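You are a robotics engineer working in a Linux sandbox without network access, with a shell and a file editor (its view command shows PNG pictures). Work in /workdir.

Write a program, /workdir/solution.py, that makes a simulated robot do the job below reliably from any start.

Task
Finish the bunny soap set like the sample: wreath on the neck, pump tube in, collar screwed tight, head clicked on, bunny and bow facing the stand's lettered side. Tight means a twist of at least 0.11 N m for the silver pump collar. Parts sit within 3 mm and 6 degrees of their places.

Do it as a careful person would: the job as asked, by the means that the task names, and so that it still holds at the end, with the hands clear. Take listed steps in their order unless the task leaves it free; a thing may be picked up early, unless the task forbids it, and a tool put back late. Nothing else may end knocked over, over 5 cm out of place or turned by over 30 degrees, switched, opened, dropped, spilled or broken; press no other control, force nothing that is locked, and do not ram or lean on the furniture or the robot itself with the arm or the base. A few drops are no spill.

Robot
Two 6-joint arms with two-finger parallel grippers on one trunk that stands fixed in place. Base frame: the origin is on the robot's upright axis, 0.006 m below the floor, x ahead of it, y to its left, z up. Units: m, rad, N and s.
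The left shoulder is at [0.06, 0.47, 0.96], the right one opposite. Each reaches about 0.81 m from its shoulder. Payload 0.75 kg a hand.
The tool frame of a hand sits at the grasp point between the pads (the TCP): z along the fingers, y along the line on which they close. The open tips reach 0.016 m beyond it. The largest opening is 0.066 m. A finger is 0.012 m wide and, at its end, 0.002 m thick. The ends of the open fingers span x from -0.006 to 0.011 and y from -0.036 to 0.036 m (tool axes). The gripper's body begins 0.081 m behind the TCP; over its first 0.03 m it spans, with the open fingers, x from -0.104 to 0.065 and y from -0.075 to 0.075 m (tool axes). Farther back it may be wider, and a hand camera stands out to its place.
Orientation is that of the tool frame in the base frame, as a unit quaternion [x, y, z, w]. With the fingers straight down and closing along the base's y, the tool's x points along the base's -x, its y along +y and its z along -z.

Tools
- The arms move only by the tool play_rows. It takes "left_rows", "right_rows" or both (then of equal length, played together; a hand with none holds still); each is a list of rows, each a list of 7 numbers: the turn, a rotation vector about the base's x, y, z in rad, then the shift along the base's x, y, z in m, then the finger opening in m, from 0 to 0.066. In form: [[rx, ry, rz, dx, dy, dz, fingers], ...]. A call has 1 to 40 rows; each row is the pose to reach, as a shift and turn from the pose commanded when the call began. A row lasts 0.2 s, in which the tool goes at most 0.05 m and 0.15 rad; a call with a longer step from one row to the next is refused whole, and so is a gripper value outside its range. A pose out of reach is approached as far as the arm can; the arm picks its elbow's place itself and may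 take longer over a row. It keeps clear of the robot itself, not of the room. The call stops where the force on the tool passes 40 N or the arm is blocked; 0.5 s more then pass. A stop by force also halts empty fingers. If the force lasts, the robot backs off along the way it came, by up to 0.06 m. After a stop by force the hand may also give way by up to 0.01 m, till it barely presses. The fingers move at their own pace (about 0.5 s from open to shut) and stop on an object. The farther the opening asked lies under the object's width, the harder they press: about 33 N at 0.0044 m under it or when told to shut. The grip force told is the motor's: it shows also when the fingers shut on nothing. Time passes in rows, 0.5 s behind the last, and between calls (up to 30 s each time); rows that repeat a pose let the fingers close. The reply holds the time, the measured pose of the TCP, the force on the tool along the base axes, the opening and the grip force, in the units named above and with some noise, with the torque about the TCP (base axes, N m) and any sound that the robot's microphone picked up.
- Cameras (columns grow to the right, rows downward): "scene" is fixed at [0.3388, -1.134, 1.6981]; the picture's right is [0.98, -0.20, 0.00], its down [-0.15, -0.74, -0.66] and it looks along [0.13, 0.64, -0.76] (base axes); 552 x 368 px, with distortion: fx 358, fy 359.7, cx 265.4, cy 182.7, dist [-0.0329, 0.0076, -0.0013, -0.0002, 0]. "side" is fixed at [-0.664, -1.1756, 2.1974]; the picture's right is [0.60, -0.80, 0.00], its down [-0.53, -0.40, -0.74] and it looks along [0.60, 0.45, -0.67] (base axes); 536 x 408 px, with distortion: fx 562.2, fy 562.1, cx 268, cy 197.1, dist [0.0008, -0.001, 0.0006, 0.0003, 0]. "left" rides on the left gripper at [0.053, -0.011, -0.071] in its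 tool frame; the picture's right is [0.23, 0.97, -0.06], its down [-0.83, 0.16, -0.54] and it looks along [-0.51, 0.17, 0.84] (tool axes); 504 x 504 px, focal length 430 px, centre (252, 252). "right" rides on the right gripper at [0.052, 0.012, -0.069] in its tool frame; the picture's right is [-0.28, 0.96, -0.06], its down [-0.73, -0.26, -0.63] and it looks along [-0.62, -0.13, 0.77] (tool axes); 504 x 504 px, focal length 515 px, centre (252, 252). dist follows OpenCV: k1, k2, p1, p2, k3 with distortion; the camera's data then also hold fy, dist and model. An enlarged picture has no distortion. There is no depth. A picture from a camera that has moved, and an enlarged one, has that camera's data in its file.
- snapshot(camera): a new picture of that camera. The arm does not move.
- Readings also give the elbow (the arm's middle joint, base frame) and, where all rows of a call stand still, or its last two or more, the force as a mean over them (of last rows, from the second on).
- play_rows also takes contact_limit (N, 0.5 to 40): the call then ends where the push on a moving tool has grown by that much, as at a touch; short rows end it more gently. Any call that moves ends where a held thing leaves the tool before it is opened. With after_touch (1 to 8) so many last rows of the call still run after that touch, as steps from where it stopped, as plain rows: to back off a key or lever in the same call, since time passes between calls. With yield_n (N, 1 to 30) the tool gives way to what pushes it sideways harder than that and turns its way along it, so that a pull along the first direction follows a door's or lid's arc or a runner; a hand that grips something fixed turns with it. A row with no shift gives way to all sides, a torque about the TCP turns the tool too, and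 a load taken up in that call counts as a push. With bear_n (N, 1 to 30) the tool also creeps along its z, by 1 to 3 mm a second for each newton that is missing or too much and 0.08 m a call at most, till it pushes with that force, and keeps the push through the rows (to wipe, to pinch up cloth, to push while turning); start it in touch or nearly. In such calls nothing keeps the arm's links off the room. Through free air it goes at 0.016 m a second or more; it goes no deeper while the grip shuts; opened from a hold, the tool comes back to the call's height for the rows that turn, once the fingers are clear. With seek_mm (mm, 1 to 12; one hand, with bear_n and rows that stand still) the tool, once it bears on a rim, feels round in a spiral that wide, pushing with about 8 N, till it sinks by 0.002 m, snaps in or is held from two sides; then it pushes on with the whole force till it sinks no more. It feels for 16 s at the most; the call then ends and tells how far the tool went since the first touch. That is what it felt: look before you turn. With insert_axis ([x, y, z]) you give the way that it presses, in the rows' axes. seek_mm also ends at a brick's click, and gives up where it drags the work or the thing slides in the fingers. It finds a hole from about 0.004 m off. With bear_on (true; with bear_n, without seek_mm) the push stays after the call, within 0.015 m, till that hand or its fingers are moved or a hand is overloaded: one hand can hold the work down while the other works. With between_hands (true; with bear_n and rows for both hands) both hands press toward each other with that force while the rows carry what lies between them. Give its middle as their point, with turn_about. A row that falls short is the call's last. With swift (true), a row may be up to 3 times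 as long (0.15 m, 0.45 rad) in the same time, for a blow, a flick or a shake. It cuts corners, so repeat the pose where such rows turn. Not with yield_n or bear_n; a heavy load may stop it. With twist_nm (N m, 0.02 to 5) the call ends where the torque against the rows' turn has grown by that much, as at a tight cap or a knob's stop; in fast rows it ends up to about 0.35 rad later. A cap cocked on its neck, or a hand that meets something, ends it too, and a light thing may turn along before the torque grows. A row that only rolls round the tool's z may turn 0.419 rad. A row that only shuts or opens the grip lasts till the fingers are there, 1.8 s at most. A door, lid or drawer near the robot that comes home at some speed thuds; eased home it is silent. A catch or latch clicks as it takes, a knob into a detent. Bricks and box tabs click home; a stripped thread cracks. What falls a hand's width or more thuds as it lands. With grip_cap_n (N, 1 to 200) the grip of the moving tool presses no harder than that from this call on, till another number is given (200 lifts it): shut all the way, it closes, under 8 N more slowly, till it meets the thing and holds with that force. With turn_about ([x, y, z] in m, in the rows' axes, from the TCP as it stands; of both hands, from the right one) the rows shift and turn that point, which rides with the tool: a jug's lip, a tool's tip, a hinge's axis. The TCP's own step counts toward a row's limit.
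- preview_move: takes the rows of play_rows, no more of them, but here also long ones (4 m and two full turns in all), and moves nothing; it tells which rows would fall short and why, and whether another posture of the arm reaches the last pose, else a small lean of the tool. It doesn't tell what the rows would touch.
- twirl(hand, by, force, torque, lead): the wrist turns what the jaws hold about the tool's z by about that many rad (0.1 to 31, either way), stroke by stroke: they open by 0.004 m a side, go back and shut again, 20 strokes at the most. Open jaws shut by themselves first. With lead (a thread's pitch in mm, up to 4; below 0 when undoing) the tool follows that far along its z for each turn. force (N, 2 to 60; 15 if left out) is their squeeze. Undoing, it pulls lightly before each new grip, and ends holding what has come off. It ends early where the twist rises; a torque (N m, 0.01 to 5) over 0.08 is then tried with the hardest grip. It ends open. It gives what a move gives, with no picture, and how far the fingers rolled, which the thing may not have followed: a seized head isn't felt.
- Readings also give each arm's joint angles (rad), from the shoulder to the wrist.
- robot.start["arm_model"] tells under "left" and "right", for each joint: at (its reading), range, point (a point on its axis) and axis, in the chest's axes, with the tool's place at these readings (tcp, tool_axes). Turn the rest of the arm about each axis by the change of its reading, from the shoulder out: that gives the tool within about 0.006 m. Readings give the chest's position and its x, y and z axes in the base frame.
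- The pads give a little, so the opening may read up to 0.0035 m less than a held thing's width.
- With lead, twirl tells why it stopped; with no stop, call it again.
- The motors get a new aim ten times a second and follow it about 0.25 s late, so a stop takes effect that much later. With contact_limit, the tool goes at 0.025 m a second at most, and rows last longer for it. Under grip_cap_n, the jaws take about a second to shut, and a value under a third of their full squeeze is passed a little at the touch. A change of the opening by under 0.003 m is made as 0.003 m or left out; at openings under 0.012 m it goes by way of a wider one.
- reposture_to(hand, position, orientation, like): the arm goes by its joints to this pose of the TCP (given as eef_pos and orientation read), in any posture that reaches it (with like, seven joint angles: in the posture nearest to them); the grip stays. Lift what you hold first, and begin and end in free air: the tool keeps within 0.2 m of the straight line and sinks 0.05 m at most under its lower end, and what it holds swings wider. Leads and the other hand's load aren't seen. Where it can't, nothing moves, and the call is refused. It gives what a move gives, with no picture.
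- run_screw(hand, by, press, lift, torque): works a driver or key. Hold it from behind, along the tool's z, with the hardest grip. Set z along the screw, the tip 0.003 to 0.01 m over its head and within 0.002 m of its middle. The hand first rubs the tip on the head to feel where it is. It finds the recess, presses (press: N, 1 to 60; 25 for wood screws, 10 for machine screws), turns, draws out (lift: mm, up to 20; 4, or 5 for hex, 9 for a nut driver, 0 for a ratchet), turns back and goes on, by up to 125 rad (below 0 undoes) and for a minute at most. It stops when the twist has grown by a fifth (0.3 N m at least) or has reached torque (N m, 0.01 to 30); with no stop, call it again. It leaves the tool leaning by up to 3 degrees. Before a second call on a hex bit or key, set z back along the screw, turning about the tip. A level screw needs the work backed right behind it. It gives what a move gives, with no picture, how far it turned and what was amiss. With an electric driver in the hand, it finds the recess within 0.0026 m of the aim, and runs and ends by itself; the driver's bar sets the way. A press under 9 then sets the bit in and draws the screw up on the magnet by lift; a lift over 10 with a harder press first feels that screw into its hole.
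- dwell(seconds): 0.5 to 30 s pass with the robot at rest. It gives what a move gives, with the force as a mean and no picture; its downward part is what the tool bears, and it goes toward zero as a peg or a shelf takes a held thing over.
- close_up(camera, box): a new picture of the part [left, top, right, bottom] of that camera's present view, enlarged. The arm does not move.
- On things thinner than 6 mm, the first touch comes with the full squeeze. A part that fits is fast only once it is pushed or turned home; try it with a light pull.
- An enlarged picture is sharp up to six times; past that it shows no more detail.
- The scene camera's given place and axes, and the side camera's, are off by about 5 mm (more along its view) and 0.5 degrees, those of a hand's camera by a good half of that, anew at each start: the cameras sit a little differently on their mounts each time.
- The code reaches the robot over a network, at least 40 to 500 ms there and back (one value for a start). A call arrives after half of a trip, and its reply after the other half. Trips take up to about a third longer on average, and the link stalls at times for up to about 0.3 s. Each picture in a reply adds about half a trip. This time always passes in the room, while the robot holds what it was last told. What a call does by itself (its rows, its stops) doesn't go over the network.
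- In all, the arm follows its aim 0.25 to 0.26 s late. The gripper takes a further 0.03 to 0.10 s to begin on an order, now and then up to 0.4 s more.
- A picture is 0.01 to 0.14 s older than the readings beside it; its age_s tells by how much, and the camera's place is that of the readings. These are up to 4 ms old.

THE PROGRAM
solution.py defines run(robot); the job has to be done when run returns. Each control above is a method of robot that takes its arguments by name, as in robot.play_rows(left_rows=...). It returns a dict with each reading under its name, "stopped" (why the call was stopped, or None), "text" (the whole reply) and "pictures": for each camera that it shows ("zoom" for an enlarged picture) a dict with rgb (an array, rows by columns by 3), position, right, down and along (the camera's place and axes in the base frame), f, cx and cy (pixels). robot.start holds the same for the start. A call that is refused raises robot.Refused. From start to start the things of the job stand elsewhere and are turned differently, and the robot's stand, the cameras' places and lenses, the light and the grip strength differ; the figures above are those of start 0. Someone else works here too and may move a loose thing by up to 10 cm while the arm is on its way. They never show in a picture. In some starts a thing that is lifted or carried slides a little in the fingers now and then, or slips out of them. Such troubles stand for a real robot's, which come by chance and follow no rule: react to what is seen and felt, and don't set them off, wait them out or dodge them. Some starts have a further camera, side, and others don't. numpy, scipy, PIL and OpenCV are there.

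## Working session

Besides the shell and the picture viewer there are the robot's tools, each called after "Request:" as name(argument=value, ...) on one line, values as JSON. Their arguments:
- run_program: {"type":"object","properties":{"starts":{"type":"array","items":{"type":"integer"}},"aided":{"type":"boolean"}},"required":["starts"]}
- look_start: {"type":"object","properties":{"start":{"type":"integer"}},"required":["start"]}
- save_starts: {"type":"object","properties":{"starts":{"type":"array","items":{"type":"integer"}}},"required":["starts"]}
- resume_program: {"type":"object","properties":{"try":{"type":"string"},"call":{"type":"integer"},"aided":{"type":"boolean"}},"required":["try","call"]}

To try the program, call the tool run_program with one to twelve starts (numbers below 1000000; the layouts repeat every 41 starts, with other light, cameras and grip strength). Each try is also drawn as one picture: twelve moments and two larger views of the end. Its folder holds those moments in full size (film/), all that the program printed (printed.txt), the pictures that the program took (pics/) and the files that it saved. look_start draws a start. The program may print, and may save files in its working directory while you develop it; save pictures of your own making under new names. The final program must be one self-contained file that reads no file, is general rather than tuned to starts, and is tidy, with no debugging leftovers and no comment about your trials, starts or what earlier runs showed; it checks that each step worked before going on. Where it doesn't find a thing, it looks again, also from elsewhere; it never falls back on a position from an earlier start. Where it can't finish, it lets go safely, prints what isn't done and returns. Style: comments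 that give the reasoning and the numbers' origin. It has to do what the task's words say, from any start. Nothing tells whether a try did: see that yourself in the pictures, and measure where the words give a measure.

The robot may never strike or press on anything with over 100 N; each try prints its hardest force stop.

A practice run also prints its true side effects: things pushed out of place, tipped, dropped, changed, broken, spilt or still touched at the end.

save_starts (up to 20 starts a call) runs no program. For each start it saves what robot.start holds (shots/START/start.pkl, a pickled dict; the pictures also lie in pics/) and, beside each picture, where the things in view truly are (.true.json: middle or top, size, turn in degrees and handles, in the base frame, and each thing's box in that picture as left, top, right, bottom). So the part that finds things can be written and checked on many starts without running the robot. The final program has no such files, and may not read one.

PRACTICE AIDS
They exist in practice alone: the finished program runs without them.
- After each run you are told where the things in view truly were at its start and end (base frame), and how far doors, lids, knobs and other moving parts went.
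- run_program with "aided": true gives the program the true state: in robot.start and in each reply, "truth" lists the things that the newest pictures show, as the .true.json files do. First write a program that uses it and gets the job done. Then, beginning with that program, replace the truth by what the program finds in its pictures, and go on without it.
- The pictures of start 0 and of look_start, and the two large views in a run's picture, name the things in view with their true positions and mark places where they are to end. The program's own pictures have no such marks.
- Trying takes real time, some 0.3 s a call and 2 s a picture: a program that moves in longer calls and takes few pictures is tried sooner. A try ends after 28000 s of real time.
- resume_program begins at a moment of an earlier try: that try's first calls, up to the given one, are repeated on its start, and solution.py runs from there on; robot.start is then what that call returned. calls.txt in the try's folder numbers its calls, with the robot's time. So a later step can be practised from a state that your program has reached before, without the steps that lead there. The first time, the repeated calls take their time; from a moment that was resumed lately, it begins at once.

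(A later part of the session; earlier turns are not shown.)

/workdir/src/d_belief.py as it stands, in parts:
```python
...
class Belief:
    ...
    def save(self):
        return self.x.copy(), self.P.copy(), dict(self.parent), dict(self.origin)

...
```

```bash
cd /workdir && sed -n 1,300p src/i_job.py
```

```text
# ----------------------------------------------------------------------------------------------
# The job
# ----------------------------------------------------------------------------------------------

TURNS = {'wreath': ALL_ROUND, 'tube': ALL_ROUND, 'collar': ALL_ROUND, 'soap': (0, 12)}
JOLT = spread(6, 10, 3, 3)  # of a part that slides in the fingers or tumbles from them
SWAY = spread(4, 0, 2, 2)  # of one whose turn is seen better in another picture
NUDGE = spread(2, 10, .8, .8)  # of one within the play of its seat
HUNG = pose((0, 0, .007), (23 * DEG, 0, 0))  # the bow with its back on the boss and its loops on the collar
THREAD = 3.  # nominal mm a turn
TIGHT = .26  # N m: the 0.11 asked for, and as much again and more for the friction in the reading


class Job:
    def __init__(self, robot):
        self.robot, self.belief = robot, Belief(robot.start)
        self.eyes = Eyes(robot, self.belief)
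        self.arms = {side: Arm(robot, self.belief, side) for side in SIGN}
        self.planner = Planner(self.belief, self.eyes, self.arms)
        self.scout = Scout(self.belief, self.eyes, self.arms, self.planner)
        self.held = None  # the Move with which a hand holds its load
        self.worker = None  # the side that screws and clicks
        self.front_known = False  # the bottle's outline doesn't tell where the bunny is
        self.rests = {'collar': 119.3, 'head': 157.}  # their heights on thread and stem, till they are fast

    # -- Taking a part from here to there --

    def seat(self, name):
        belief, (onto, (x, y, z)) = self.belief, SEATS[name]

        def at():
            place = np.array([x, y, self.rests.get(name, z)]) * belief.mm
            if name in ('bow', 'head'):  # these go over the tube, which has some play in the neck
                place[:2] = moved(belief.between(onto, 'tube'), UP * (place[2] - NECK_TOP * belief.mm))[:2]
            return belief.where(onto) @ pose(place)

        return Target(onto, at, TURNS.get(name, (0,)))

    def check(self, side, name, shift=.7):
        """Makes sure that a thing still stands where it did, give or take `shift` mm. Returns what
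        was seen of it and of all that is on it."""
        family = self.belief.family(name)
        self.belief.loosen(name, spread(0, 1, shift, 0))
        for rider in family[1:]:
            self.belief.loosen(rider, spread(.2, 1, .25, .1))
        # In a posture unlike those before, the camera may be farther off than the belief allows for.
        jolt = [(name, spread(0, 0, 3, 0)), (side + ' flex', spread(.4, .4, 4, 5))]
        seen = self.eyes.look(side, *family, jolts=[jolt])
        if not seen:
            raise Lost(name)
        return seen

    def roll_call(self, place):
        """A thing may have been moved unseen, by up to 10 cm. All that could have got in the way at
        a place (within 7 cm of it) have to be seen where they were."""
        belief, side = self.belief, None
        for name in [name for name in SEARCH if name not in self.scout.missing and belief.parent[name] is None]:
            middle = moved(belief.where(name), self.eyes.shape(name, whole=True).middle * belief.mm)
            if name != 'tube' and norm((middle - place)[:2]) < .17:
                with contextlib.suppress(NoWay):
                    if side is None or self.eyes.share(self.eyes.frame(side, WIDEST), name) < .7:
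                        side = self.scout.view(middle, [*belief.family(name), 'tube'], 25 * DEG, distance=.28)
                    self.check(side, name, 1.5)

    def check_load(self, arm):
        """Sees how a part lies in the fingers; if not as it did, it may have slid. True if it shows."""
        name = arm.load
        self.belief.loosen(name, spread(1, 1, .3, .3))
        seen = self.eyes.look(arm.side, *self.belief.family(name)[::-1], jolts=[[(name, JOLT)]])
        if not self.holds(arm):
            raise Trouble(f'the {name} has slipped')
        return name in seen

    def holds(self, arm):
        """The opening reads up to 3.5 mm under the width."""
        return -6 * MM < arm.posture.opening - self.planner.width(arm.load, self.held.heading) < 3 * MM

    def hover(self, arm, at, height, look, point=TIPS, within=.7 * MM):
        """Brings the tool exactly over at(), coming from above and looking on the way."""
        for extra in (7 * MM, 0):
            if arm.pose[2, 3] - at()[2, 3] > height + 2 * extra or not extra:
                arm.glide(raised(at(), height + extra))
        look()
        arm.trim(raised(at(), arm.pose[2, 3] - at()[2, 3]), point, within)

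    def enter(self, arm, at, height, depth, look, point, within, short, tries, snug=False):
        """Hovers at a height and goes down past a rim to `depth`. Stopping `short` of that means
        that it has met the rim, which may just be a jerk of the joints; so it tries again. Drawing
        back from a snug fit may lift the bottle for a while, which misleads the next try."""
        for again in range(tries):
            self.hover(arm, at, height, look, point, within)
            entered = arm.sink(raised(at(), depth)) < short
            if snug and (again or not entered):
                entered = self.work_in(arm, at, look)
            if entered:
                return True
            arm.glide(raised(arm.pose, .02))
        return False

    def work_in(self, arm, at, look):
        """A millimetre off, the head jams on the stem's chamfer, and wiggling gets it on. Farther
        off, it would only tip in the fingers. True once it is seen to be on."""
        for wiggles in (1, 1, 0):
            seen = look()
            miss = apart(self.seat('head').at(), self.belief.where('head'))
            if not seen or norm(miss[:2]) > 5 * DEG or norm(miss[3:5]) > 2.2 * MM:
                return False
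            if miss[5] < 2.5 * MM:
                return True
            left = arm.sink(at(), wiggles)
        return left < 3 * MM

    def grasp(self, arm, name, move):
        belief, gate, force = self.belief, self.planner.gate(name), self.planner.grip(name).force

        def at():
            return belief.where(name) @ self.planner.grasp(name, move.heading, move.pitch)

        def look():
            if self.eyes.share(self.eyes.frame(arm.side, arm.opening), name) > .15:
                self.check(arm.side, name)

        self.planner.failed.append((name, move))
        arm.fingers(self.planner.opening(name, move.heading))
        self.scout.go(arm, raised(at(), gate + .02))
        look()
        if not self.enter(arm, at, gate, 0, look, TIPS, (.5 if name == 'wreath' else .8) * MM, 4 * MM, 2):
            raise Trouble(f'the fingers did not get round the {name}')
        for cap in sorted({6, force}):  # a weak grip closes slowly, and doesn't jolt loose parts
            arm.fingers(0, grip_cap_n=cap)
        belief.hand_over(name, arm.side, spread(1.5, 3, 1, .7))
        self.held = move
        if not self.holds(arm):
            raise Trouble(f'the fingers missed the {name}')
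        self.planner.failed.pop()

    def pick(self, arm, name, move):
        self.grasp(arm, name, move)
        arm.glide(raised(arm.pose, self.planner.lift(name)))
        self.check_load(arm)

    def place(self, arm, name, target, turn):
        belief, onto = self.belief, target.onto
        watcher = arm.side

        def at():
            return target.at() @ about_z(HEADINGS[turn]) @ belief.between(name, arm.side)

        def fetch_watcher():
            return self.scout.view(target.at()[:3, 3] + UP * (.02 if onto == 'stand' else -.005),
                                   belief.family(onto) + belief.family(name), 55 * DEG, distance=.2)

        def look():
            nonlocal watcher
            seen = self.check_load(arm)
            if onto and watcher == arm.side:
                try:
                    self.check(watcher, onto)
                except Lost:  # the load may hide it
                    watcher = fetch_watcher()
            if watcher != arm.side:
                self.check(watcher, onto)
                self.eyes.look(watcher, name, jolts=[[(name, SWAY)]])
                self.eyes.look(arm.side, *belief.family(onto))
            return seen

        self.scout.go(arm, raised(at(), self.planner.lift(name)))
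        if onto and name == 'bottle':  # its belly hides its foot from the hand that carries it
            watcher = fetch_watcher()
        look()
        # Beside the soap the fingers' ends may meet the stand; a part that is stood up may land on its rim.
        short = (4.5 if name == 'soap' else 11 if name in LYING else 3) * MM
        for height, within in GATES[name] if onto else [(7, 3)]:
            if not self.enter(arm, at, height * belief.mm, max(height - 13, 0) * belief.mm, look,
                              belief.between(arm.side, name)[:3, 3], within * MM, short, 4, onto and name == 'head'):
                raise Trouble(f'the {name} does not go in')
        if arm.sink(at()) > short + .5 * MM:
            raise Trouble(f'the {name} sticks short of its place')
        return self.release(arm, onto)

    def release(self, arm, onto):
        """Lets go, and looks where the part has settled. True if it shows."""
        belief, name = self.belief, arm.load
        if name in LYING and tilt_of(belief.where(name)) > 1:
            self.leave_standing(arm)
            return False
        if onto:
            belief.loosen(onto, spread(0, 1, 1.5, 0))  # it gives way as a part goes in
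            belief.hand_over(name, onto, spread(1.5, 2, 1, 1.5))
        else:
            belief.stand_on_table(name)
        opening, self.held = self.planner.opening(name, self.held.heading), None
        arm.fingers(opening)
        arm.glide(raised(arm.pose, self.planner.gate(name) + .012))
        jolt = [(name, SWAY if name == 'bottle' else JOLT)]
        seen = self.eyes.look(arm.side, *belief.family(onto or name), jolts=[jolt])
        return any(part in seen for part in belief.family(name))

    def bring(self, name, target):
        """Takes a part to a target, by way of the table if need be. True if it is seen there."""
        for _ in range(3):
            move, stop = self.planner.choose(name, target, self.held)
            arm = self.arms[move.side]
            if stop.onto is None:
                self.roll_call(stop.at()[:3, 3])
            if not self.held:
                if name in dict(self.planner.failed):
                    self.roll_call(self.belief.where(name)[:3, 3])
                self.pick(arm, name, move)
            self.planner.failed.append((name, self.held))
            seen = self.place(arm, name, stop, move.turn)
            self.planner.failed.pop()
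            if stop is target:
                return seen
        raise Trouble(f'the {name} does not get to its place')

    def error(self, name, fast=False):
        """How far a part is from where it should be by now, or once it is fast: mm, and degrees."""
        onto, (x, y, z) = SEATS[name]
        T = self.belief.between(onto, name)
        turn = wrap(yaw_of(T), 2 * np.pi / len(TURNS.get(name, (0,)))) * (TURNS.get(name) is not ALL_ROUND)
        height = np.clip(T[2, 3] / self.belief.mm, z, z if fast else self.rests.get(name, z))
        return norm(T[:3, 3] - np.array([x, y, height]) * self.belief.mm) / MM, np.hypot(tilt_of(T), turn) / DEG

    def sits(self, name):
        """Within the task's 3 mm and 6 degrees, less what a turn may be misjudged by: up to 2 degrees
        for the bunny. What has caught on thread or stem stays: lifting it would lift the bottle."""
        if self.belief.parent[name] != SEATS[name][0]:
            return False
        shift, turn = self.error(name)
        return shift < 5 if name in self.rests else shift < 3 and turn < (4 if name == 'bottle' else 5.5)

    def swings(self, name):
        """The jolts of a loose ring: it may have swung any way round, and the bow may hang on the boss."""
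        seated = inv(self.belief.where(name)) @ self.seat(name).at()
        tilts = [pose()] + [HUNG] * (name == 'bow')
        return [[(name, NUDGE, seated @ about_z(turn) @ tilt)] for turn in HEADINGS for tilt in tilts]

    def inspect(self, name, test=None, slant=55 * DEG):
        """Looks at a part that has been put on, from one side after another, till it is clearly seen
        to sit, or to pass another test. Returns whether it does."""
        belief, onto, test, best = self.belief, self.belief.parent[name], test or self.sits, 0
        height, distance = (.07, .27) if name == 'bottle' else (.01, .17)  # a lean shows only with the top in view
        for azimuth in (None, -np.pi / 2, np.pi / 2):
            side = self.scout.view(belief.where(name)[:3, 3] + UP * height, belief.family(onto), slant, azimuth,
                                   distance)
            if not best:
                belief.loosen(name, spread(2, 1 if name == 'bottle' else 3, 1.5, 2))
            seen = self.check(side, onto)
            if name in ('wreath', 'bow') and max(best, seen.get(name, 0)) < Eyes.CLEAR:
                seen.update(self.eyes.look(side, name, jolts=self.swings(name), margin=18 * MM))
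            elif name in ('bow', 'head'):
                seen.update(self.eyes.look(side, name, jolts=[[(name, NUDGE)]]))
            best = max(best, *(seen.get(part, 0) for part in belief.family(name)))
            if best > Eyes.CLEAR and test(name):
                break
        if not best:
            raise Lost(name)
        return test(name)

    def askew(self, name):
        """The turn that the bow or the head lacks to the bottle and, once that is on it, the stand."""
        belief = self.belief
        turns = [yaw_of(belief.between(name, other)) for other in ('bottle', belief.parent['bottle']) if other]
        return np.mean(np.unwrap(turns))

    def faces_front(self, name, within):
        """Judged from above: from the side, a turn looks much like a tilt."""
        def test(part):
            return abs(self.askew(part)) < within * DEG and tilt_of(self.belief.where(part)) < tilt_of(HUNG) / 2

        return self.inspect(name, test, 15 * DEG)

    def make_way(self, name):
        """Moves what bars the way. The bottle can't be carried between bow and head, as the loops
        cover the collar; so it makes way for the head before the bow goes on."""
        loose = [other for other in SEATS if self.belief.parent[other] is None and other not in (name, 'tube')
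                 and (other, name) != ('bottle', 'head')]
        for part, movable in [('head', ['bottle'])] * (name == 'bow') + [(name, loose)]:
            clearing = self.planner.clearing(part, self.seat(part), movable)
            if clearing:
                self.bring(*clearing)

    def put_on(self, name):
        if self.sits(name):
            return
        if not self.held:
            self.make_way(name)
            if name not in TURNS:
                self.find_front()
        if not (self.bring(name, self.seat(name)) and self.sits(name) or self.inspect(name)):
            raise Trouble('the {} sits {:.1f} mm and {:.0f} degrees off'.format(name, *self.error(name)))

    # -- The other steps --

    def make_room(self):
        """The hand nearer to the tube works from above; the bottle goes where the other can hold it."""
        self.put_on('wreath')  # again, if it has come off as the bottle fell
```

```bash
cd /workdir && ls runs/061_start35/pics | grep png | sed -n 35,62p | tr '\n' ' '; python3 - <<'E'
from PIL import Image, ImageDraw
import glob,os
def sheet(fs,out,n=4,s=400):
    im=Image.new('RGB',(n*s,((len(fs)+n-1)//n)*s))
    for i,f in enumerate(fs):
        p=Image.open(f).convert('RGB'); p.thumbnail((s,s)); ImageDraw.Draw(p).text((4,4),os.path.basename(f),fill='yellow'); im.paste(p,((i%n)*s,(i//n)*s))
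    im.save(out)
fs=sorted(glob.glob('runs/061_start35/pics/*.png'))
fs=[f for f in fs if 140<=int(os.path.basename(f)[:3])<=186]
print(fs)
sheet(fs[:12],'/tmp/s35.png')
fs=sorted(glob.glob('runs/061_start34/pics/*.png'))[-6:]
sheet(fs,'/tmp/s34.png',3,504)
E
```

```text
083_left.png 088_left.png 089_zoom.png 092_left.png 093_zoom.png 110_left.png 115_zoom.png 119_zoom.png 120_zoom.png 123_zoom.png 128_zoom.png 132_zoom.png 142_left.png 146_left.png 150_left.png 154_zoom.png 160_zoom.png 164_zoom.png 179_zoom.png 189_zoom.png 190_zoom.png 191_zoom.png 193_zoom.png 198_zoom.png 199_zoom.png 200_zoom.png 201_zoom.png 205_zoom.png ['runs/061_start35/pics/142_left.png', 'runs/061_start35/pics/146_left.png', 'runs/061_start35/pics/150_left.png', 'runs/061_start35/pics/154_zoom.png', 'runs/061_start35/pics/160_zoom.png', 'runs/061_start35/pics/164_zoom.png', 'runs/061_start35/pics/179_zoom.png']
```

View /tmp/s35.png

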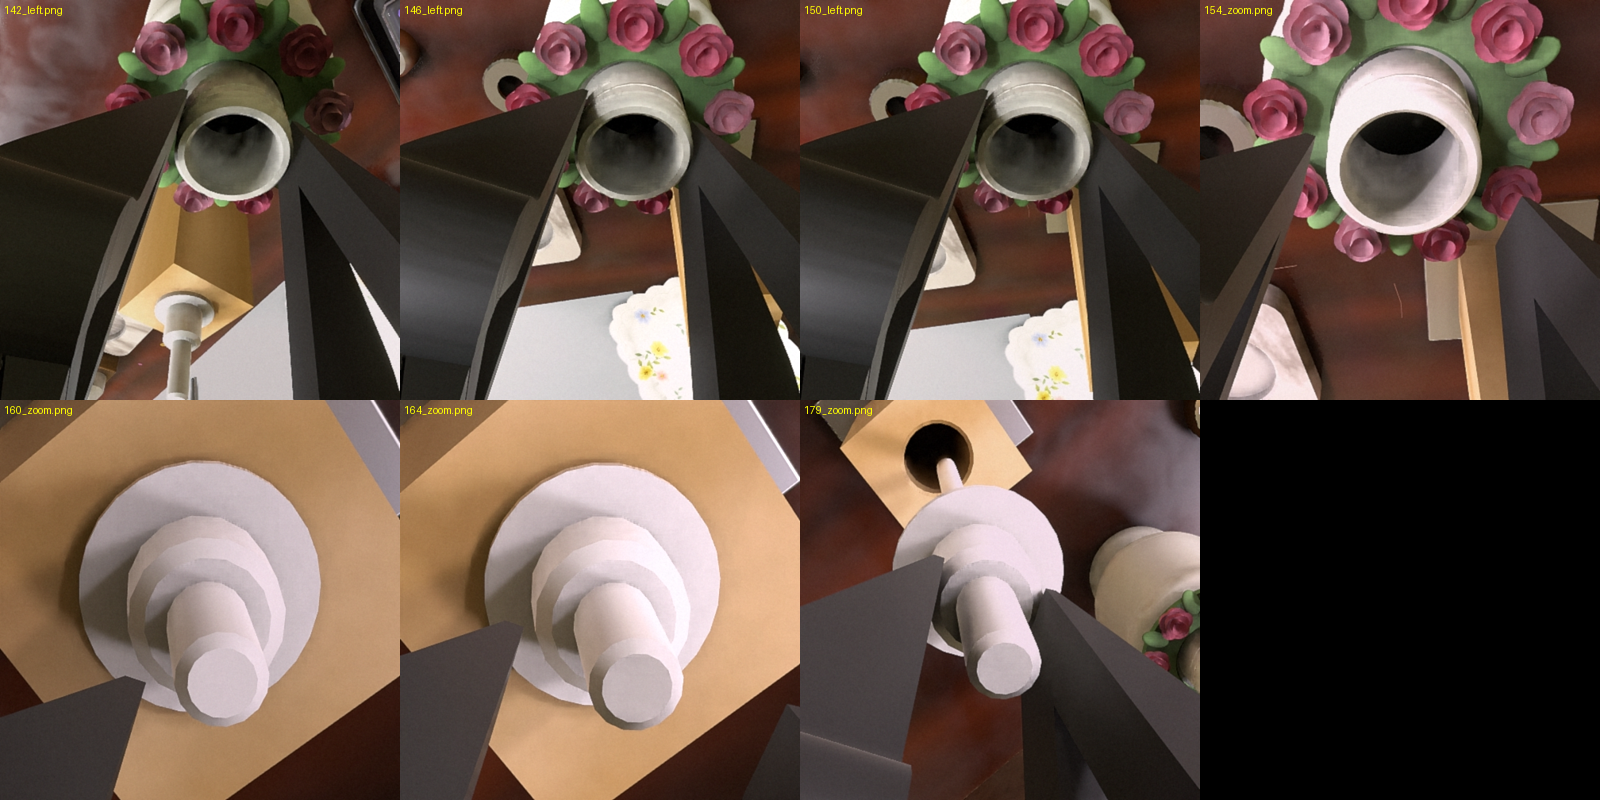

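View /tmp/s34.png

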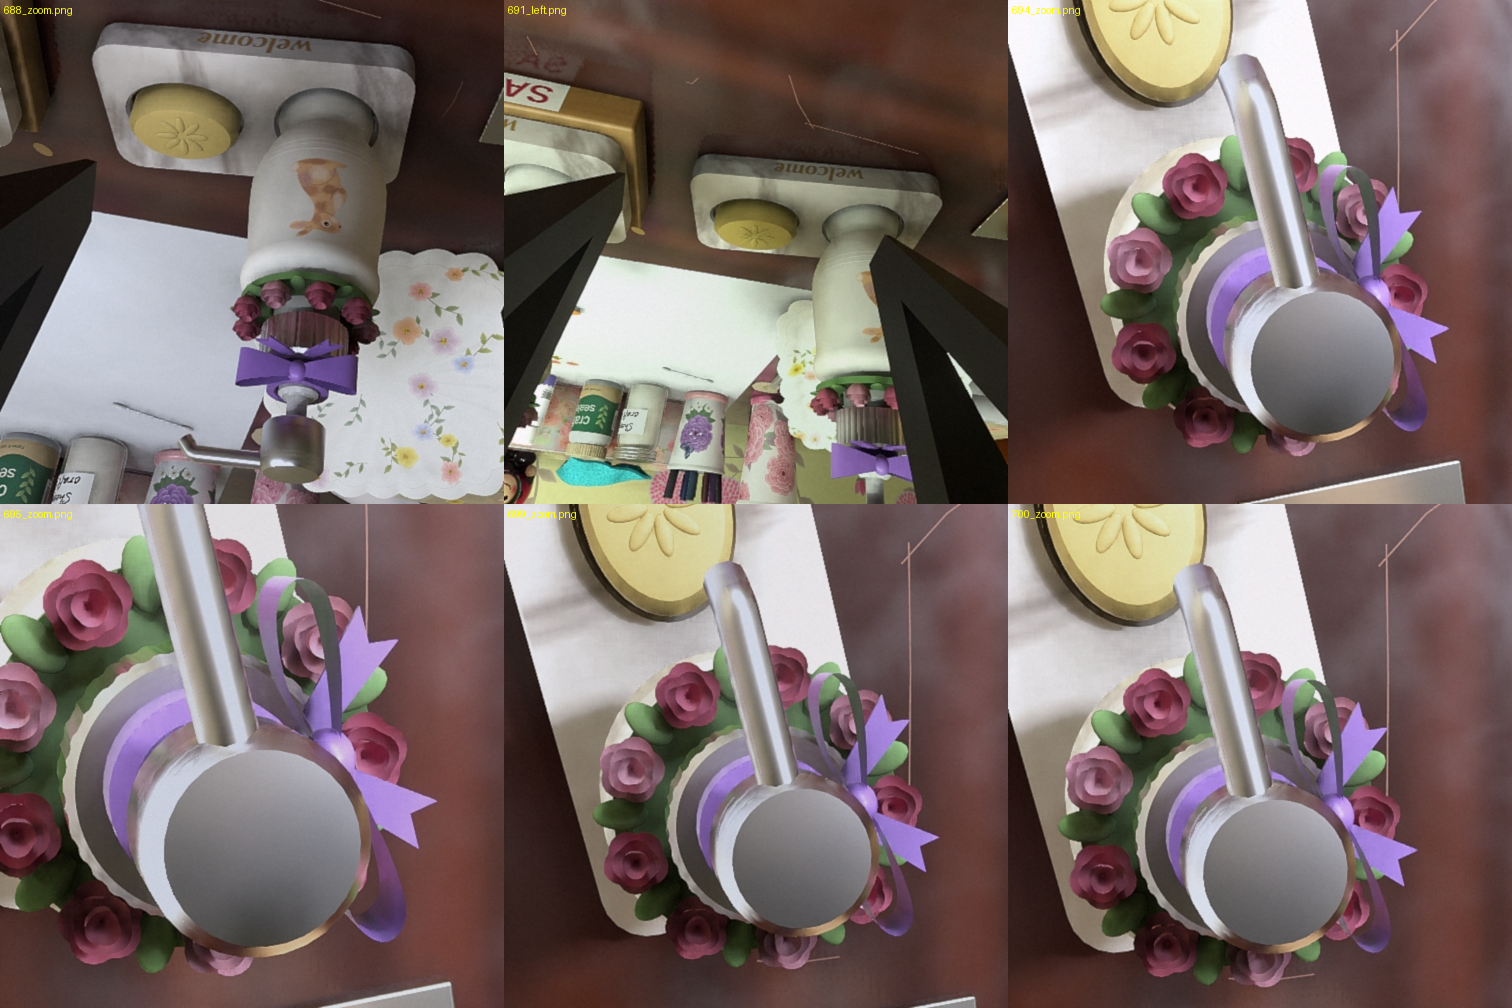

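```bash
cd /workdir && cat src/b_parts.py | sed -n 1,139p; sed -n 300,599p src/i_job.py
```

```text
# ----------------------------------------------------------------------------------------------
# The parts of this kind of set. The measures are photogrammetric, in mm at nominal size; one
# common factor, found in the pictures, gives the size of the set at hand.
# ----------------------------------------------------------------------------------------------

BELLY = smooth([(18.2, 18), (23.1, 26), (26.3, 34), (28.8, 42), (29.35, 50), (28.7, 62), (27.4, 75),
                (26.6, 86)])
ROSE = Turned([(1.5, 3.3), (3.6, 4.2), (5, 5.7), (5.5, 7.6), (5, 9.4), (3.6, 10.9), (1.5, 11.8)])
# The bunny's outline on the unrolled belly: mm round from the front, and height.
BUNNY = np.array([(-10.4, 53), (-8.4, 54.4), (-6, 54.8), (-7.6, 59.4), (-8, 64.8), (-11, 66), (-11.6, 68.4),
                  (-10, 73), (-7.4, 76.4), (-7.8, 79.4), (-10.6, 81.2), (-9.8, 83.8), (-5.8, 85.4),
                  (0, 84.6), (2.6, 87.8), (7, 89), (4.6, 85), (10.4, 83.8), (8.6, 82), (1.4, 81.4),
                  (1.8, 75.4), (5.6, 69.4), (8.6, 64.4), (9.2, 58.4), (11.2, 56), (9.4, 52.8), (0.6, 52),
                  (-10.4, 53)])
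BOTTLE_RECESS, SOAP_RECESS = -32.7, 33.3  # along the stand
STAND_TOP, PLINTH, NECK_TOP, HOLDER_TOP = 16., 22., 126., 120.
# As in the sample: what each part sits on, and where on it.
SEATS = {'wreath': ('bottle', (0, 0, 104)), 'tube': ('bottle', (0, 0, NECK_TOP)),
         'collar': ('bottle', (0, 0, 114.9)), 'bow': ('bottle', (0, 0, 130.9)),
         'head': ('bottle', (0, 0, 151.5)), 'soap': ('stand', (SOAP_RECESS, 0, 8.8)),
         'bottle': ('stand', (BOTTLE_RECESS, 0, 9.2))}


def on_belly(around, z):
    r, angle = np.interp(z, BELLY[:, 1], BELLY[:, 0]), around / 29
    return np.stack([r * np.sin(angle), -r * np.cos(angle), z], -1)


def bow_loop(side, inner_z, outer_z):
    t = np.linspace(.15, np.pi - .15, 17)
    out = np.sin(t)
    return np.c_[side * 21.05 * out, -14 - .9 * out + 6.66 * np.cos(t) * out ** .87,
                 inner_z + (outer_z - inner_z) * out]


SHAPES = {
    'bottle': Shape(
        [(Turned(smooth([(19.8, 0), (21.8, 1.5), (22.2, 4), (21.7, 7), (20.7, 10), (18, 16)])), 1),
         (Turned(BELLY), 1),
         (Turned(smooth([(24, 88), (27.1, 91), (28.1, 94), (27.1, 97), (23.2, 100), (15.3, 103)])), 1),
         (Turned([(12.6, 103.7), (12.6, NECK_TOP)], bore=10.4), 1)],
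        [(ring(12.6, NECK_TOP), .5), (ring(10.4, NECK_TOP), 1.5)]),
    'wreath': Shape(
        [(Turned([(26.5, 0), (26.5, 2)], bore=13.65), 0)]
        + [(Placed(ROSE, about_z(k * 40 * DEG) @ pose((23.74, 0, 0))), .5) for k in range(9)],
        [(ring(13.65, 2), 1), (ring(13.65, 0), .3)]),
    'tube': Shape(
        [(Turned([(12.2, 0), (12.2, 2)]), 1), (Turned([(7.4, 2), (7.4, 14.5), (5.85, 16)]), .5),
         (Turned([(3.8, 16), (3.8, 36), (2.75, 37)]), 1), (Turned([(7, -28), (7, 0)]), .3),
         (Turned([(2.5, -114), (2.5, -28)]), 1)],
        [(ring(12.2, 2), .3), (ring(7.4, 14.5), .3), (ring(3.8, 36), .3)]),
    'collar': Shape(
        [(Turned([(16.56, 0), (16.56, 14.8), (15.34, 16)], bore=8), .3)],
        [(ring(8, 16), 1), (ring(15.34, 16), 1), (ring(16.56, 14.8), .3)]),
    'bow': Shape(
        [(Turned([(11.56, 0), (11.56, 9)], bore=8.1), 1)]
        + [(Hull(bow_loop(side, 8.7, 14), bow_loop(side, 4.4, .1)), .7) for side in (-1, 1)],
        [(ring(8.1, 9), 1), (ring(11.56, 9), 1)] + [(bow_loop(side, 8.7, 14), .5) for side in (-1, 1)]),
    'head': Shape(
        [(Turned([(11.1, 0), (11.1, 15.3), (9.5, 17.7)]), .2),
         (Placed(Turned([(2.65, 10), (2.65, 34.1)]), pose((0, 0, 14.85), (0, 93 * DEG, 0))), .6),
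         (Placed(Turned([(2.5, 0), (2.5, 8.3)]), pose((38.2, 0, 8.55), (0, -41 * DEG, 0))), .6)],
        [(ring(9.5, 17.7), 1)]),
    'soap': Shape(
        [(Turned(smooth([(20, 0), (23.7, 1.5), (25.1, 4), (25, 10), (25.1, 16), (22.9, 18.5), (22, 20)]),
                 oval=.709), 1)],
        [(ring(22, 20, ry=15.6), .3)]),
    'stand': Shape(
        [(Block(70.15, 38.15, 0, STAND_TOP, 12.4), .5)],
        [(rounded(70.15, 38.15, 12.4, STAND_TOP), 1), (ring(23.3, STAND_TOP, BOTTLE_RECESS), 1),
         (ring(26.5, STAND_TOP, SOAP_RECESS, ry=19.6), 1)]),
    'holder': Shape(
        [(Block(20.1, 20.1, 4, HOLDER_TOP, .3), 1), (Block(34, 34, 0, 3.2, .3), .3)],
        [(rounded(20.1, 20.1, .3, HOLDER_TOP), .5)]),
}
SHAPES['sample'] = Shape.joined(
    (Shape([(Block(75, 42.5, 0, PLINTH), .5)], [(rounded(75, 42.5, 1, PLINTH), .5)]), pose()),
    (SHAPES['stand'], pose((0, 0, PLINTH))), (SHAPES['soap'], pose((SOAP_RECESS, 0, 31))),
    (SHAPES['bottle'], pose((BOTTLE_RECESS, 0, 31.7))),
    *[(SHAPES[name], pose((BOTTLE_RECESS, 0, 31.7)) @ pose(SEATS[name][1]))
      for name in ('wreath', 'collar', 'bow', 'head')])
# A bottle on its side and a soap on its edge count as things of their own, with their origin under
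# the grip and their top toward x. The bottle lies on belly and shoulder.
BELLY_GRIP = 76
LYING = {'fallen bottle': pose((0, 0, 28.8)) @ about_y(91 * DEG) @ pose(-UP * BELLY_GRIP),
         'fallen soap': pose((0, 0, 17.8)) @ about_y(90 * DEG) @ pose(-UP * 10, UP * 90 * DEG)}
SHAPES['fallen bottle'] = Shape.joined((Shape(SHAPES['bottle'].solids[:3]), LYING['fallen bottle']))
SHAPES['fallen soap'] = Shape.joined((SHAPES['soap'], LYING['fallen soap']))
FLOWER = np.vstack([ring(r, 20) for r in (4, 6, 8, 10)])  # where the soap's top is embossed


def proper(name):
    """The part that a thing is, fallen or not."""
    return name.split()[-1]


def forms(name):
    return {other for other in SHAPES if proper(other) == proper(name)}


def drum(r, bottom, top, x=0.):
    return x, 0, r, r, r, bottom, top


# The room that each thing takes, for keeping clear of it. Boxes with rounded corners:
# middle x, y, half length, half width, corner radius, bottom, top.
BULK = {
    'bottle': [drum(22.2, 0, 26), drum(29.3, 26, 101), drum(12.6, 101, NECK_TOP)],
    'fallen bottle': [(-18, 0, 58, 29.5, 10, 0, 58), (67, 0, 27, 41, 20, 0, 70)],
    'wreath': [drum(29.5, 0, 12)],
    'tube': [drum(12.2, 0, 2), drum(7.4, -30, 16), drum(3.8, -114, 37)],
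    'collar': [drum(16.7, 0, 16)],
    'bow': [drum(11.6, 0, 9), (0, -14.5, 21, 4, 4, 0, 14)],
    'head': [drum(11.1, 0, 18), (22, 0, 19, 3, 3, 10, 18)],
    'soap': [(0, 0, 25, 17.7, 17.7, 0, 20)],
    'fallen soap': [(0, 0, 10, 25, 5, 0, 35.6)],
    'stand': [(0, 0, 70, 38, 12, 0, STAND_TOP)],
    'holder': [(0, 0, 20, 20, 1, 0, HOLDER_TOP), (0, 0, 34, 34, 1, 0, 4)],
    'sample': [(0, 0, 75, 43, 1, 0, 38), (33, 0, 25, 18, 18, 0, 51), drum(30, 0, 177, -33),
               (-18, 0, 27, 12, 12, 0, 201)],
}

TIPS = np.array([3.6, 0, 16]) * MM  # midway between the fingers' ends, in the tool's axes


def finger(side, opening, z, extra=0.):
    """A finger's cross-section at the tool's z (mm): a wedge, 10 by 1.5 mm at its tip."""
    back = (16 - z) / 30
    return [(x, side * (opening / MM / 2 + y), z)
            for x in (-1.4 - 10.5 * back - extra, 8.6 + 5.7 * back + extra)
            for y in (2.9 * back - extra, 1.5 + min(13.8 * back, 22) + extra)]


def finger_shape(opening):
    """The outer 30 mm of both fingers. Their roots only serve to hide the cut."""
    return Shape([(Hull(finger(side, opening, a, extra), finger(side, opening, b, extra)), weight)
                  for side in (-1, 1) for a, b, extra, weight in [(16, -14, 0, 1), (-13, -40, 1, 0)]])
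        self.put_on('wreath')  # again, if it has come off as the bottle fell
        tube = self.belief.where('tube')[:3, 3]
        self.worker = min(SIGN, key=lambda side: norm(tube - SHOULDER[side]))
        place = self.planner.bench(self.worker)[0]
        if place is not None:
            self.bring('bottle', self.planner.on_table(place, turns=ALL_ROUND))

    def made_fast(self, name):
        del self.rests[name]
        self.planner.handle = name

    def above(self, name, height, roll=0.):
        """The worker's tool on a part's axis, the fingers' ends at that height, the wrist rolled."""
        place = moved(self.belief.where(name), UP * height * self.belief.mm)
        return pose(place + UP * TIPS[2]) @ leaning(self.arms[self.worker].heading(place) - roll, 0)

    def hold_bottle(self, helper):
        belief, heading = self.belief, self.planner.bench(self.worker)[1]

        def at(back):
            return self.planner.side_hold(belief.where('bottle')[:3, 3], heading) @ pose(-UP * back)

        self.arms[self.worker].park()
        helper.fingers(WIDEST)
        helper.bend_wrist(-1)
        helper.travel(at(.07))
        for back in (.05, .03):
            self.check(helper.side, 'bottle')
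            helper.glide(at(back))
        self.check(helper.side, 'bottle')
        for back in (.018, .008, 0, 0):
            helper.glide(at(back))
        helper.fingers(0, grip_cap_n=20)
        belief.loosen('bottle', spread(0, 2, 1.5, 0))
        if helper.posture.opening < 46 * belief.mm:  # the belly is 55 wide there
            raise Trouble('the helping hand missed the bottle')

    def stroke(self, arm):
        """Turns the gripped collar as far as the wrist goes. True once it is tight."""
        def room():
            return HIGHEST[5] - SIGN[arm.side] * arm.q[5]

        arm.press(4)  # for the thread to catch
        arm.roll(.04, .02)
        idle = min(arm.posture.torque[2], .1)
        while room() > .4:
            # Slow rows, because the stop comes a quarter of a second late and the seat is hard.
            if arm.roll(min(room() - .3, 2.7), .07, THREAD * self.belief.mm, twist_nm=.1)['stopped']:
                twists = []
                for _ in range(14):
                    arm.roll(.015)
                    twists.append(arm.posture.torque[2] - idle)
                    if np.mean(twists[-2:]) > TIGHT:
                        arm.roll(-.035)  # lets the wrist's spring unwind
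                        return True
        return False

    def screw(self):
        belief, arm, helper = self.belief, self.arms[self.worker], self.arms[OTHER[self.worker]]
        self.hold_bottle(helper)

        def at():
            return self.above('collar', GRIPS['collar'].tips, -2.75)

        arm.fingers(self.planner.opening('collar') + 2 * LEEWAY)
        arm.travel(raised(at(), .055))
        self.check(arm.side, 'bottle')
        for _ in range(5):
            self.hover(arm, at, .012, lambda: self.check(arm.side, 'bottle'), UP * TIPS[2], .5 * MM)
            arm.sink(at())
            free = arm.bias
            arm.fingers(0, grip_cap_n=HARD)
            tight = self.stroke(arm)
            arm.send([arm.q], arm.bias if tight else free)
            arm.fingers(self.planner.opening('collar') + 2 * LEEWAY)
            arm.glide(raised(arm.pose, .055 if tight else .022))
            belief.loosen('collar', spread(1, 0, .5, 3))
            belief.loosen('tube', spread(1, 0, .7, .3))
            belief.loosen('wreath', spread(0, 5, .3, 0))
            self.check(arm.side, 'bottle', 1.5)
            if tight:
                break
            arm.roll(SIGN[arm.side] * (arm.solve(at()) - arm.q)[5])
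        self.let_go(helper)
        self.check(arm.side, 'bottle', 1.5)
        if not tight or self.error('collar', fast=True)[0] > 2.5:
            raise Trouble('the collar does not run down its thread')
        self.made_fast('collar')

    def find_bunny(self, azimuths=None):
        """Looks at the belly toward one azimuth after another, or else face to face, until the
        bunny shows. Once the bow is on, it and all else turn with the bottle."""
        belief = self.belief
        for azimuth in azimuths or [yaw_of(belief.where('bottle')) / DEG + 90]:
            side = self.scout.view((belief.where('bottle') @ belief.up(85))[:3, 3], belief.family('bottle'),
                                   70 * DEG, azimuth * DEG)
            self.check(side, 'bottle')
            angle = self.eyes.bunny(self.eyes.close_up(side, 'bottle'))
            if angle is not None:
                belief.turn_axes('bottle', angle, [] if belief.parent['bow'] == 'bottle' else belief.riders('bottle'))
                return True
        return False

    def find_front(self):
        """Measured anew each time, since the light bottle may turn as a part goes on."""
        belief = self.belief
        if not (self.front_known or self.find_bunny([0, -75, 75, -150, 150]) or belief.parent['bow']):
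            T = belief.where('bottle')
            self.bring('bottle', self.planner.on_table(T[:3, 3], yaw_of(T), range(9, 16)))  # about face
            raise Trouble('the bunny does not show')
        if belief.parent['head'] and not self.front_known:  # a fall may have swung the bow round
            for _ in range(5):
                if self.faces_front('bow', 15) or not self.straighten_bow():
                    break
        self.find_bunny()
        self.front_known = True
        if belief.parent['head']:  # the hand that carries the bottle sees little but the spout
            self.faces_front('head', 6)

    def click(self):
        """Presses the head home with the shut fingers' ends: held by its sides, it would slide."""
        self.worker, roll = self.planner.presser(self.worker)
        belief, arm = self.belief, self.arms[self.worker]

        def at():
            return self.above('head', 17.7, roll) @ pose(-TIPS * [1, 0, 0])

        self.scout.go(arm, raised(at(), .025))
        self.check(arm.side, 'bottle')
        arm.fingers(.006)
        self.hover(arm, at, .006, lambda: self.check(arm.side, 'bottle'))
        arm.sink(at())
        free, top = arm.bias, at()
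        for _ in range(16):
            if arm.press(2.5, top).get('heard') or arm.posture.force[2] > 33:
                break
        sunk = top[2, 3] - arm.pose[2, 3]
        arm.send([arm.q] * 2, free)
        arm.glide(raised(arm.pose, .025))
        belief.put('head', 'bottle', lambda: raised(belief.between('bottle', 'head'), -sunk))
        if not self.inspect('head', lambda name: self.error(name, fast=True)[0] < 2.5):
            raise Trouble('the head has not clicked on')
        self.made_fast('head')

    def straighten_bow(self):
        """Under the head it can't be taken off any more. It is drawn back off the boss if it hangs
        there, or else turned just clear of the collar, as far as one grasp goes. False if no hand gets at it."""
        belief, hung = self.belief, tilt_of(self.belief.where('bow')) > tilt_of(HUNG) / 2
        move = self.planner.twist(0 if hung else wrap(self.askew('bow')))
        if move.cost == np.inf:
            return False
        arm, yaw = self.arms[move.side], yaw_of(belief.where('bow'))
        try:
            self.grasp(arm, 'bow', move)
            grip = belief.between('bow', arm.side)  # the head hides too much of the bow to measure this
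            arm.glide(belief.where('bow') @ pose((0, 3 * MM * hung, 2 * MM)) @ grip)
            for turn in [*np.arange(0, move.turn, np.copysign(.25, move.turn)), move.turn, move.turn]:
                arm.glide(pose(self.seat('bow').at()[:3, 3] + UP * 2 * MM, UP * (yaw + turn)) @ grip)
        finally:
            if self.held:
                self.release(arm, 'bottle')
        return True

    def look_over(self):
        """While the bottle was carried, loose parts may have shifted and it may have turned."""
        for _ in range(3):
            self.find_bunny()
            for name in ('bottle', 'soap'):
                self.inspect(name)
                self.put_on(name)
            if self.faces_front('bow', 4) or not self.straighten_bow():
                break
        self.faces_front('head', 5)
        wrong = [name for name in SEATS if not (self.sits(name) or self.inspect(name))]
        if wrong:
            raise Trouble('out of place: ' + ', '.join(wrong))

    # -- When something goes wrong --

    def let_go(self, arm):
        """The helping hand opens and draws back the way it came."""
        arm.fingers(WIDEST)
        arm.glide(arm.pose @ pose(-UP * .07))

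    def leave_standing(self, arm):
        """A fallen part is on its foot again. The bottle may face any way."""
        belief, fallen, self.held = self.belief, arm.load, None
        belief.put(proper(fallen), None, lambda: belief.where(fallen) @ belief.sized(LYING[fallen]))
        belief.stand_on_table(proper(fallen))
        self.scout.found(proper(fallen))
        self.let_go(arm)

    def find_flower(self):
        """Looks at both faces of the soap on its edge: the embossed one is its top."""
        belief, name, reliefs = self.belief, 'fallen soap', []
        for _ in range(2):
            belief.turn_axes(name, np.pi, [])
            T = belief.where(name) @ belief.sized(LYING[name])
            side = self.scout.view(T[:3, 3], [name], 55 * DEG, yaw_of(belief.where(name)) + np.pi)
            self.check(side, name)
            reliefs.append(self.eyes.relief(self.eyes.close_up(side, name)))
        if reliefs[0] > reliefs[1]:
            belief.turn_axes(name, np.pi, [])

    def find_things(self):
        """Finds what is missing, and stands up what has fallen over."""
        self.scout.find()
        self.planner.field = self.planner.field or ConvexHull(self.belief.ground)
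        for name in sorted(self.scout.toppled):
            if name == 'fallen soap' and not self.held:
                self.find_flower()
            self.bring(name, self.planner.upright(name))
            if self.belief.parent['wreath'] == proper(name):
                self.inspect('wreath')

    def unclench(self, arm):
        if not arm.load and arm.opening == 0:
            arm.fingers(arm.posture.opening + 3 * LEEWAY)

    def withdraw(self, arm):
        """Out from between the things: straight up, as far as the arm goes."""
        if arm.bent < 0:
            return self.let_go(arm)
        for height in np.arange(self.belief.table + .3 - arm.pose[2, 3], .01, -.02):
            if arm.reaches(raised(arm.pose, height), arm.slack - .05) is not None:
                return arm.glide(raised(arm.pose, height), step=.015)

    def recover(self, trouble):
        """Gets the hands clear, and marks what has to be looked for."""
        belief, lost = self.belief, {trouble.name} if isinstance(trouble, Lost) else set()
        if 'tube' in lost and belief.parent['tube'] is None:
            lost.add('holder')
        if not self.rests:  # nothing comes off the bottle any more
            lost -= set(belief.riders('bottle'))
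        for arm in self.arms.values():
            if arm.load and not self.holds(arm):
                lost.add(arm.load)
                self.scout.dropped.add(arm.load)
                belief.stand_on_table(arm.load)
                self.held = None
        for way in (self.unclench, self.withdraw, Arm.park):
            for arm in sorted(self.arms.values(), key=lambda arm: -arm.pose[2, 3]):
                self.try_to(f'{arm.side} hand clear', lambda: way(arm))
        for name in lost:
            self.scout.lose(name)
        self.front_known &= 'bottle' not in lost

    def set_down(self):
        """Puts what a hand still holds on the freest place of the table that it can reach."""
        name = self.arms[self.held.side].load
        places, room = self.planner.spots(name)
        for place in places[np.argsort(-room)[::len(room) // 8 + 1]]:
            target = self.planner.on_table(place, turns=ALL_ROUND)
            self.recover(self.try_to(f'{name} set down', lambda: self.bring(name, target)))
            if not self.held:
                break

    def try_to(self, title, action):
        """Returns the trouble, if there was any."""
        try:
            action()
        except (Trouble, self.robot.Refused, np.linalg.LinAlgError) as trouble:
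            print(f'{title}: {trouble}')
            return trouble.with_traceback(None)  # which would keep its pictures alive

    def attempt(self, title, step):
        for _ in range(5):
            trouble = self.try_to(title, self.find_things) or self.try_to(title, step)
            if not trouble:
                return True
            self.recover(trouble)
        return False

    def steps(self):
        return [
            ('wreath on the neck', lambda: self.put_on('wreath')),
            ('bottle within both hands\' reach', self.make_room),
            ('pump tube in', lambda: self.put_on('tube')),
            ('collar on', lambda: self.put_on('collar')),
            ('collar screwed tight', self.screw),
            ('bow on', lambda: self.put_on('bow')),
            ('head on', lambda: self.put_on('head')),
            ('head clicked', self.click),
            ('soap on the stand', lambda: self.put_on('soap')),
            ('bottle on the stand', lambda: self.put_on('bottle')),
            ('all parts in their places', self.look_over),
        ]

    def run(self):
        steps = self.steps()
        while steps and self.attempt(*steps[0]):
            steps.pop(0)
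        if self.held:
            self.set_down()
        self.recover(None)
        print('Not done: ' + ', '.join(title for title, _ in steps) if steps else 'The soap set is finished.')


def run(robot):
    Job(robot).run()
```

```bash
cd /workdir && ls -d runs/*_start* | wc -l; grep -h -E "left the tool|has slipped" runs/0[3-6]*_start*/printed.txt | sed -E 's/^[0-9. ]*//; s/:.*//' | sort | uniq -c | sort -rn; echo; grep -l -E "pump tube in.*(left the tool|slipped)" runs/*/printed.txt; ls -d runs/0[3-6]*_start* | wc -l; grep -n -A14 "^GRIPS" src/g_plan.py
```

```text
211
     19 head set down
      9 bottle within both hands' reach
      5 bottle on the stand
      4 soap on the stand
      1 wreath on the neck
      1 right hand clear
      1 pump tube in
      1 left hand clear
      1 bow on

runs/061_start35/printed.txt
147
16:GRIPS = {
17-    'wreath': Grip(1, 12, 8, dict.fromkeys(ALL_ROUND, 58.4)),
18-    'tube': Grip(5, 37, 12, dict.fromkeys(ALL_ROUND, 14.8)),
19-    'collar': Grip(5, 16, 15, dict.fromkeys(ALL_ROUND, 33.3)),
20-    'bow': Grip(2, 14, 8, {6: 23, 18: 23, 0: 29.3, 12: 29.3}),
21-    'head': Grip(5, 18, 15, dict.fromkeys((23, 0, 1, 11, 12, 13), 22)),
22-    'soap': Grip(10, 20, 6, {0: 35.4, 12: 35.4, 6: 50, 18: 50}),
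23-    'bottle': Grip(116.5, NECK_TOP, 15, dict.fromkeys(ALL_ROUND, 25.2)),
24-    'fallen bottle': Grip(18, 58, HARD, {0: 55}),
25-    'fallen soap': Grip(11, 36, 6, {0: 50, 12: 50}),
26-}
27-STOPOVER = 3  # the cost of setting a part down on its way
28-LEEWAY = 3.5 * MM  # between an open finger and the part
29-OPEN_HAND = hand_points(WIDEST)
30-
```

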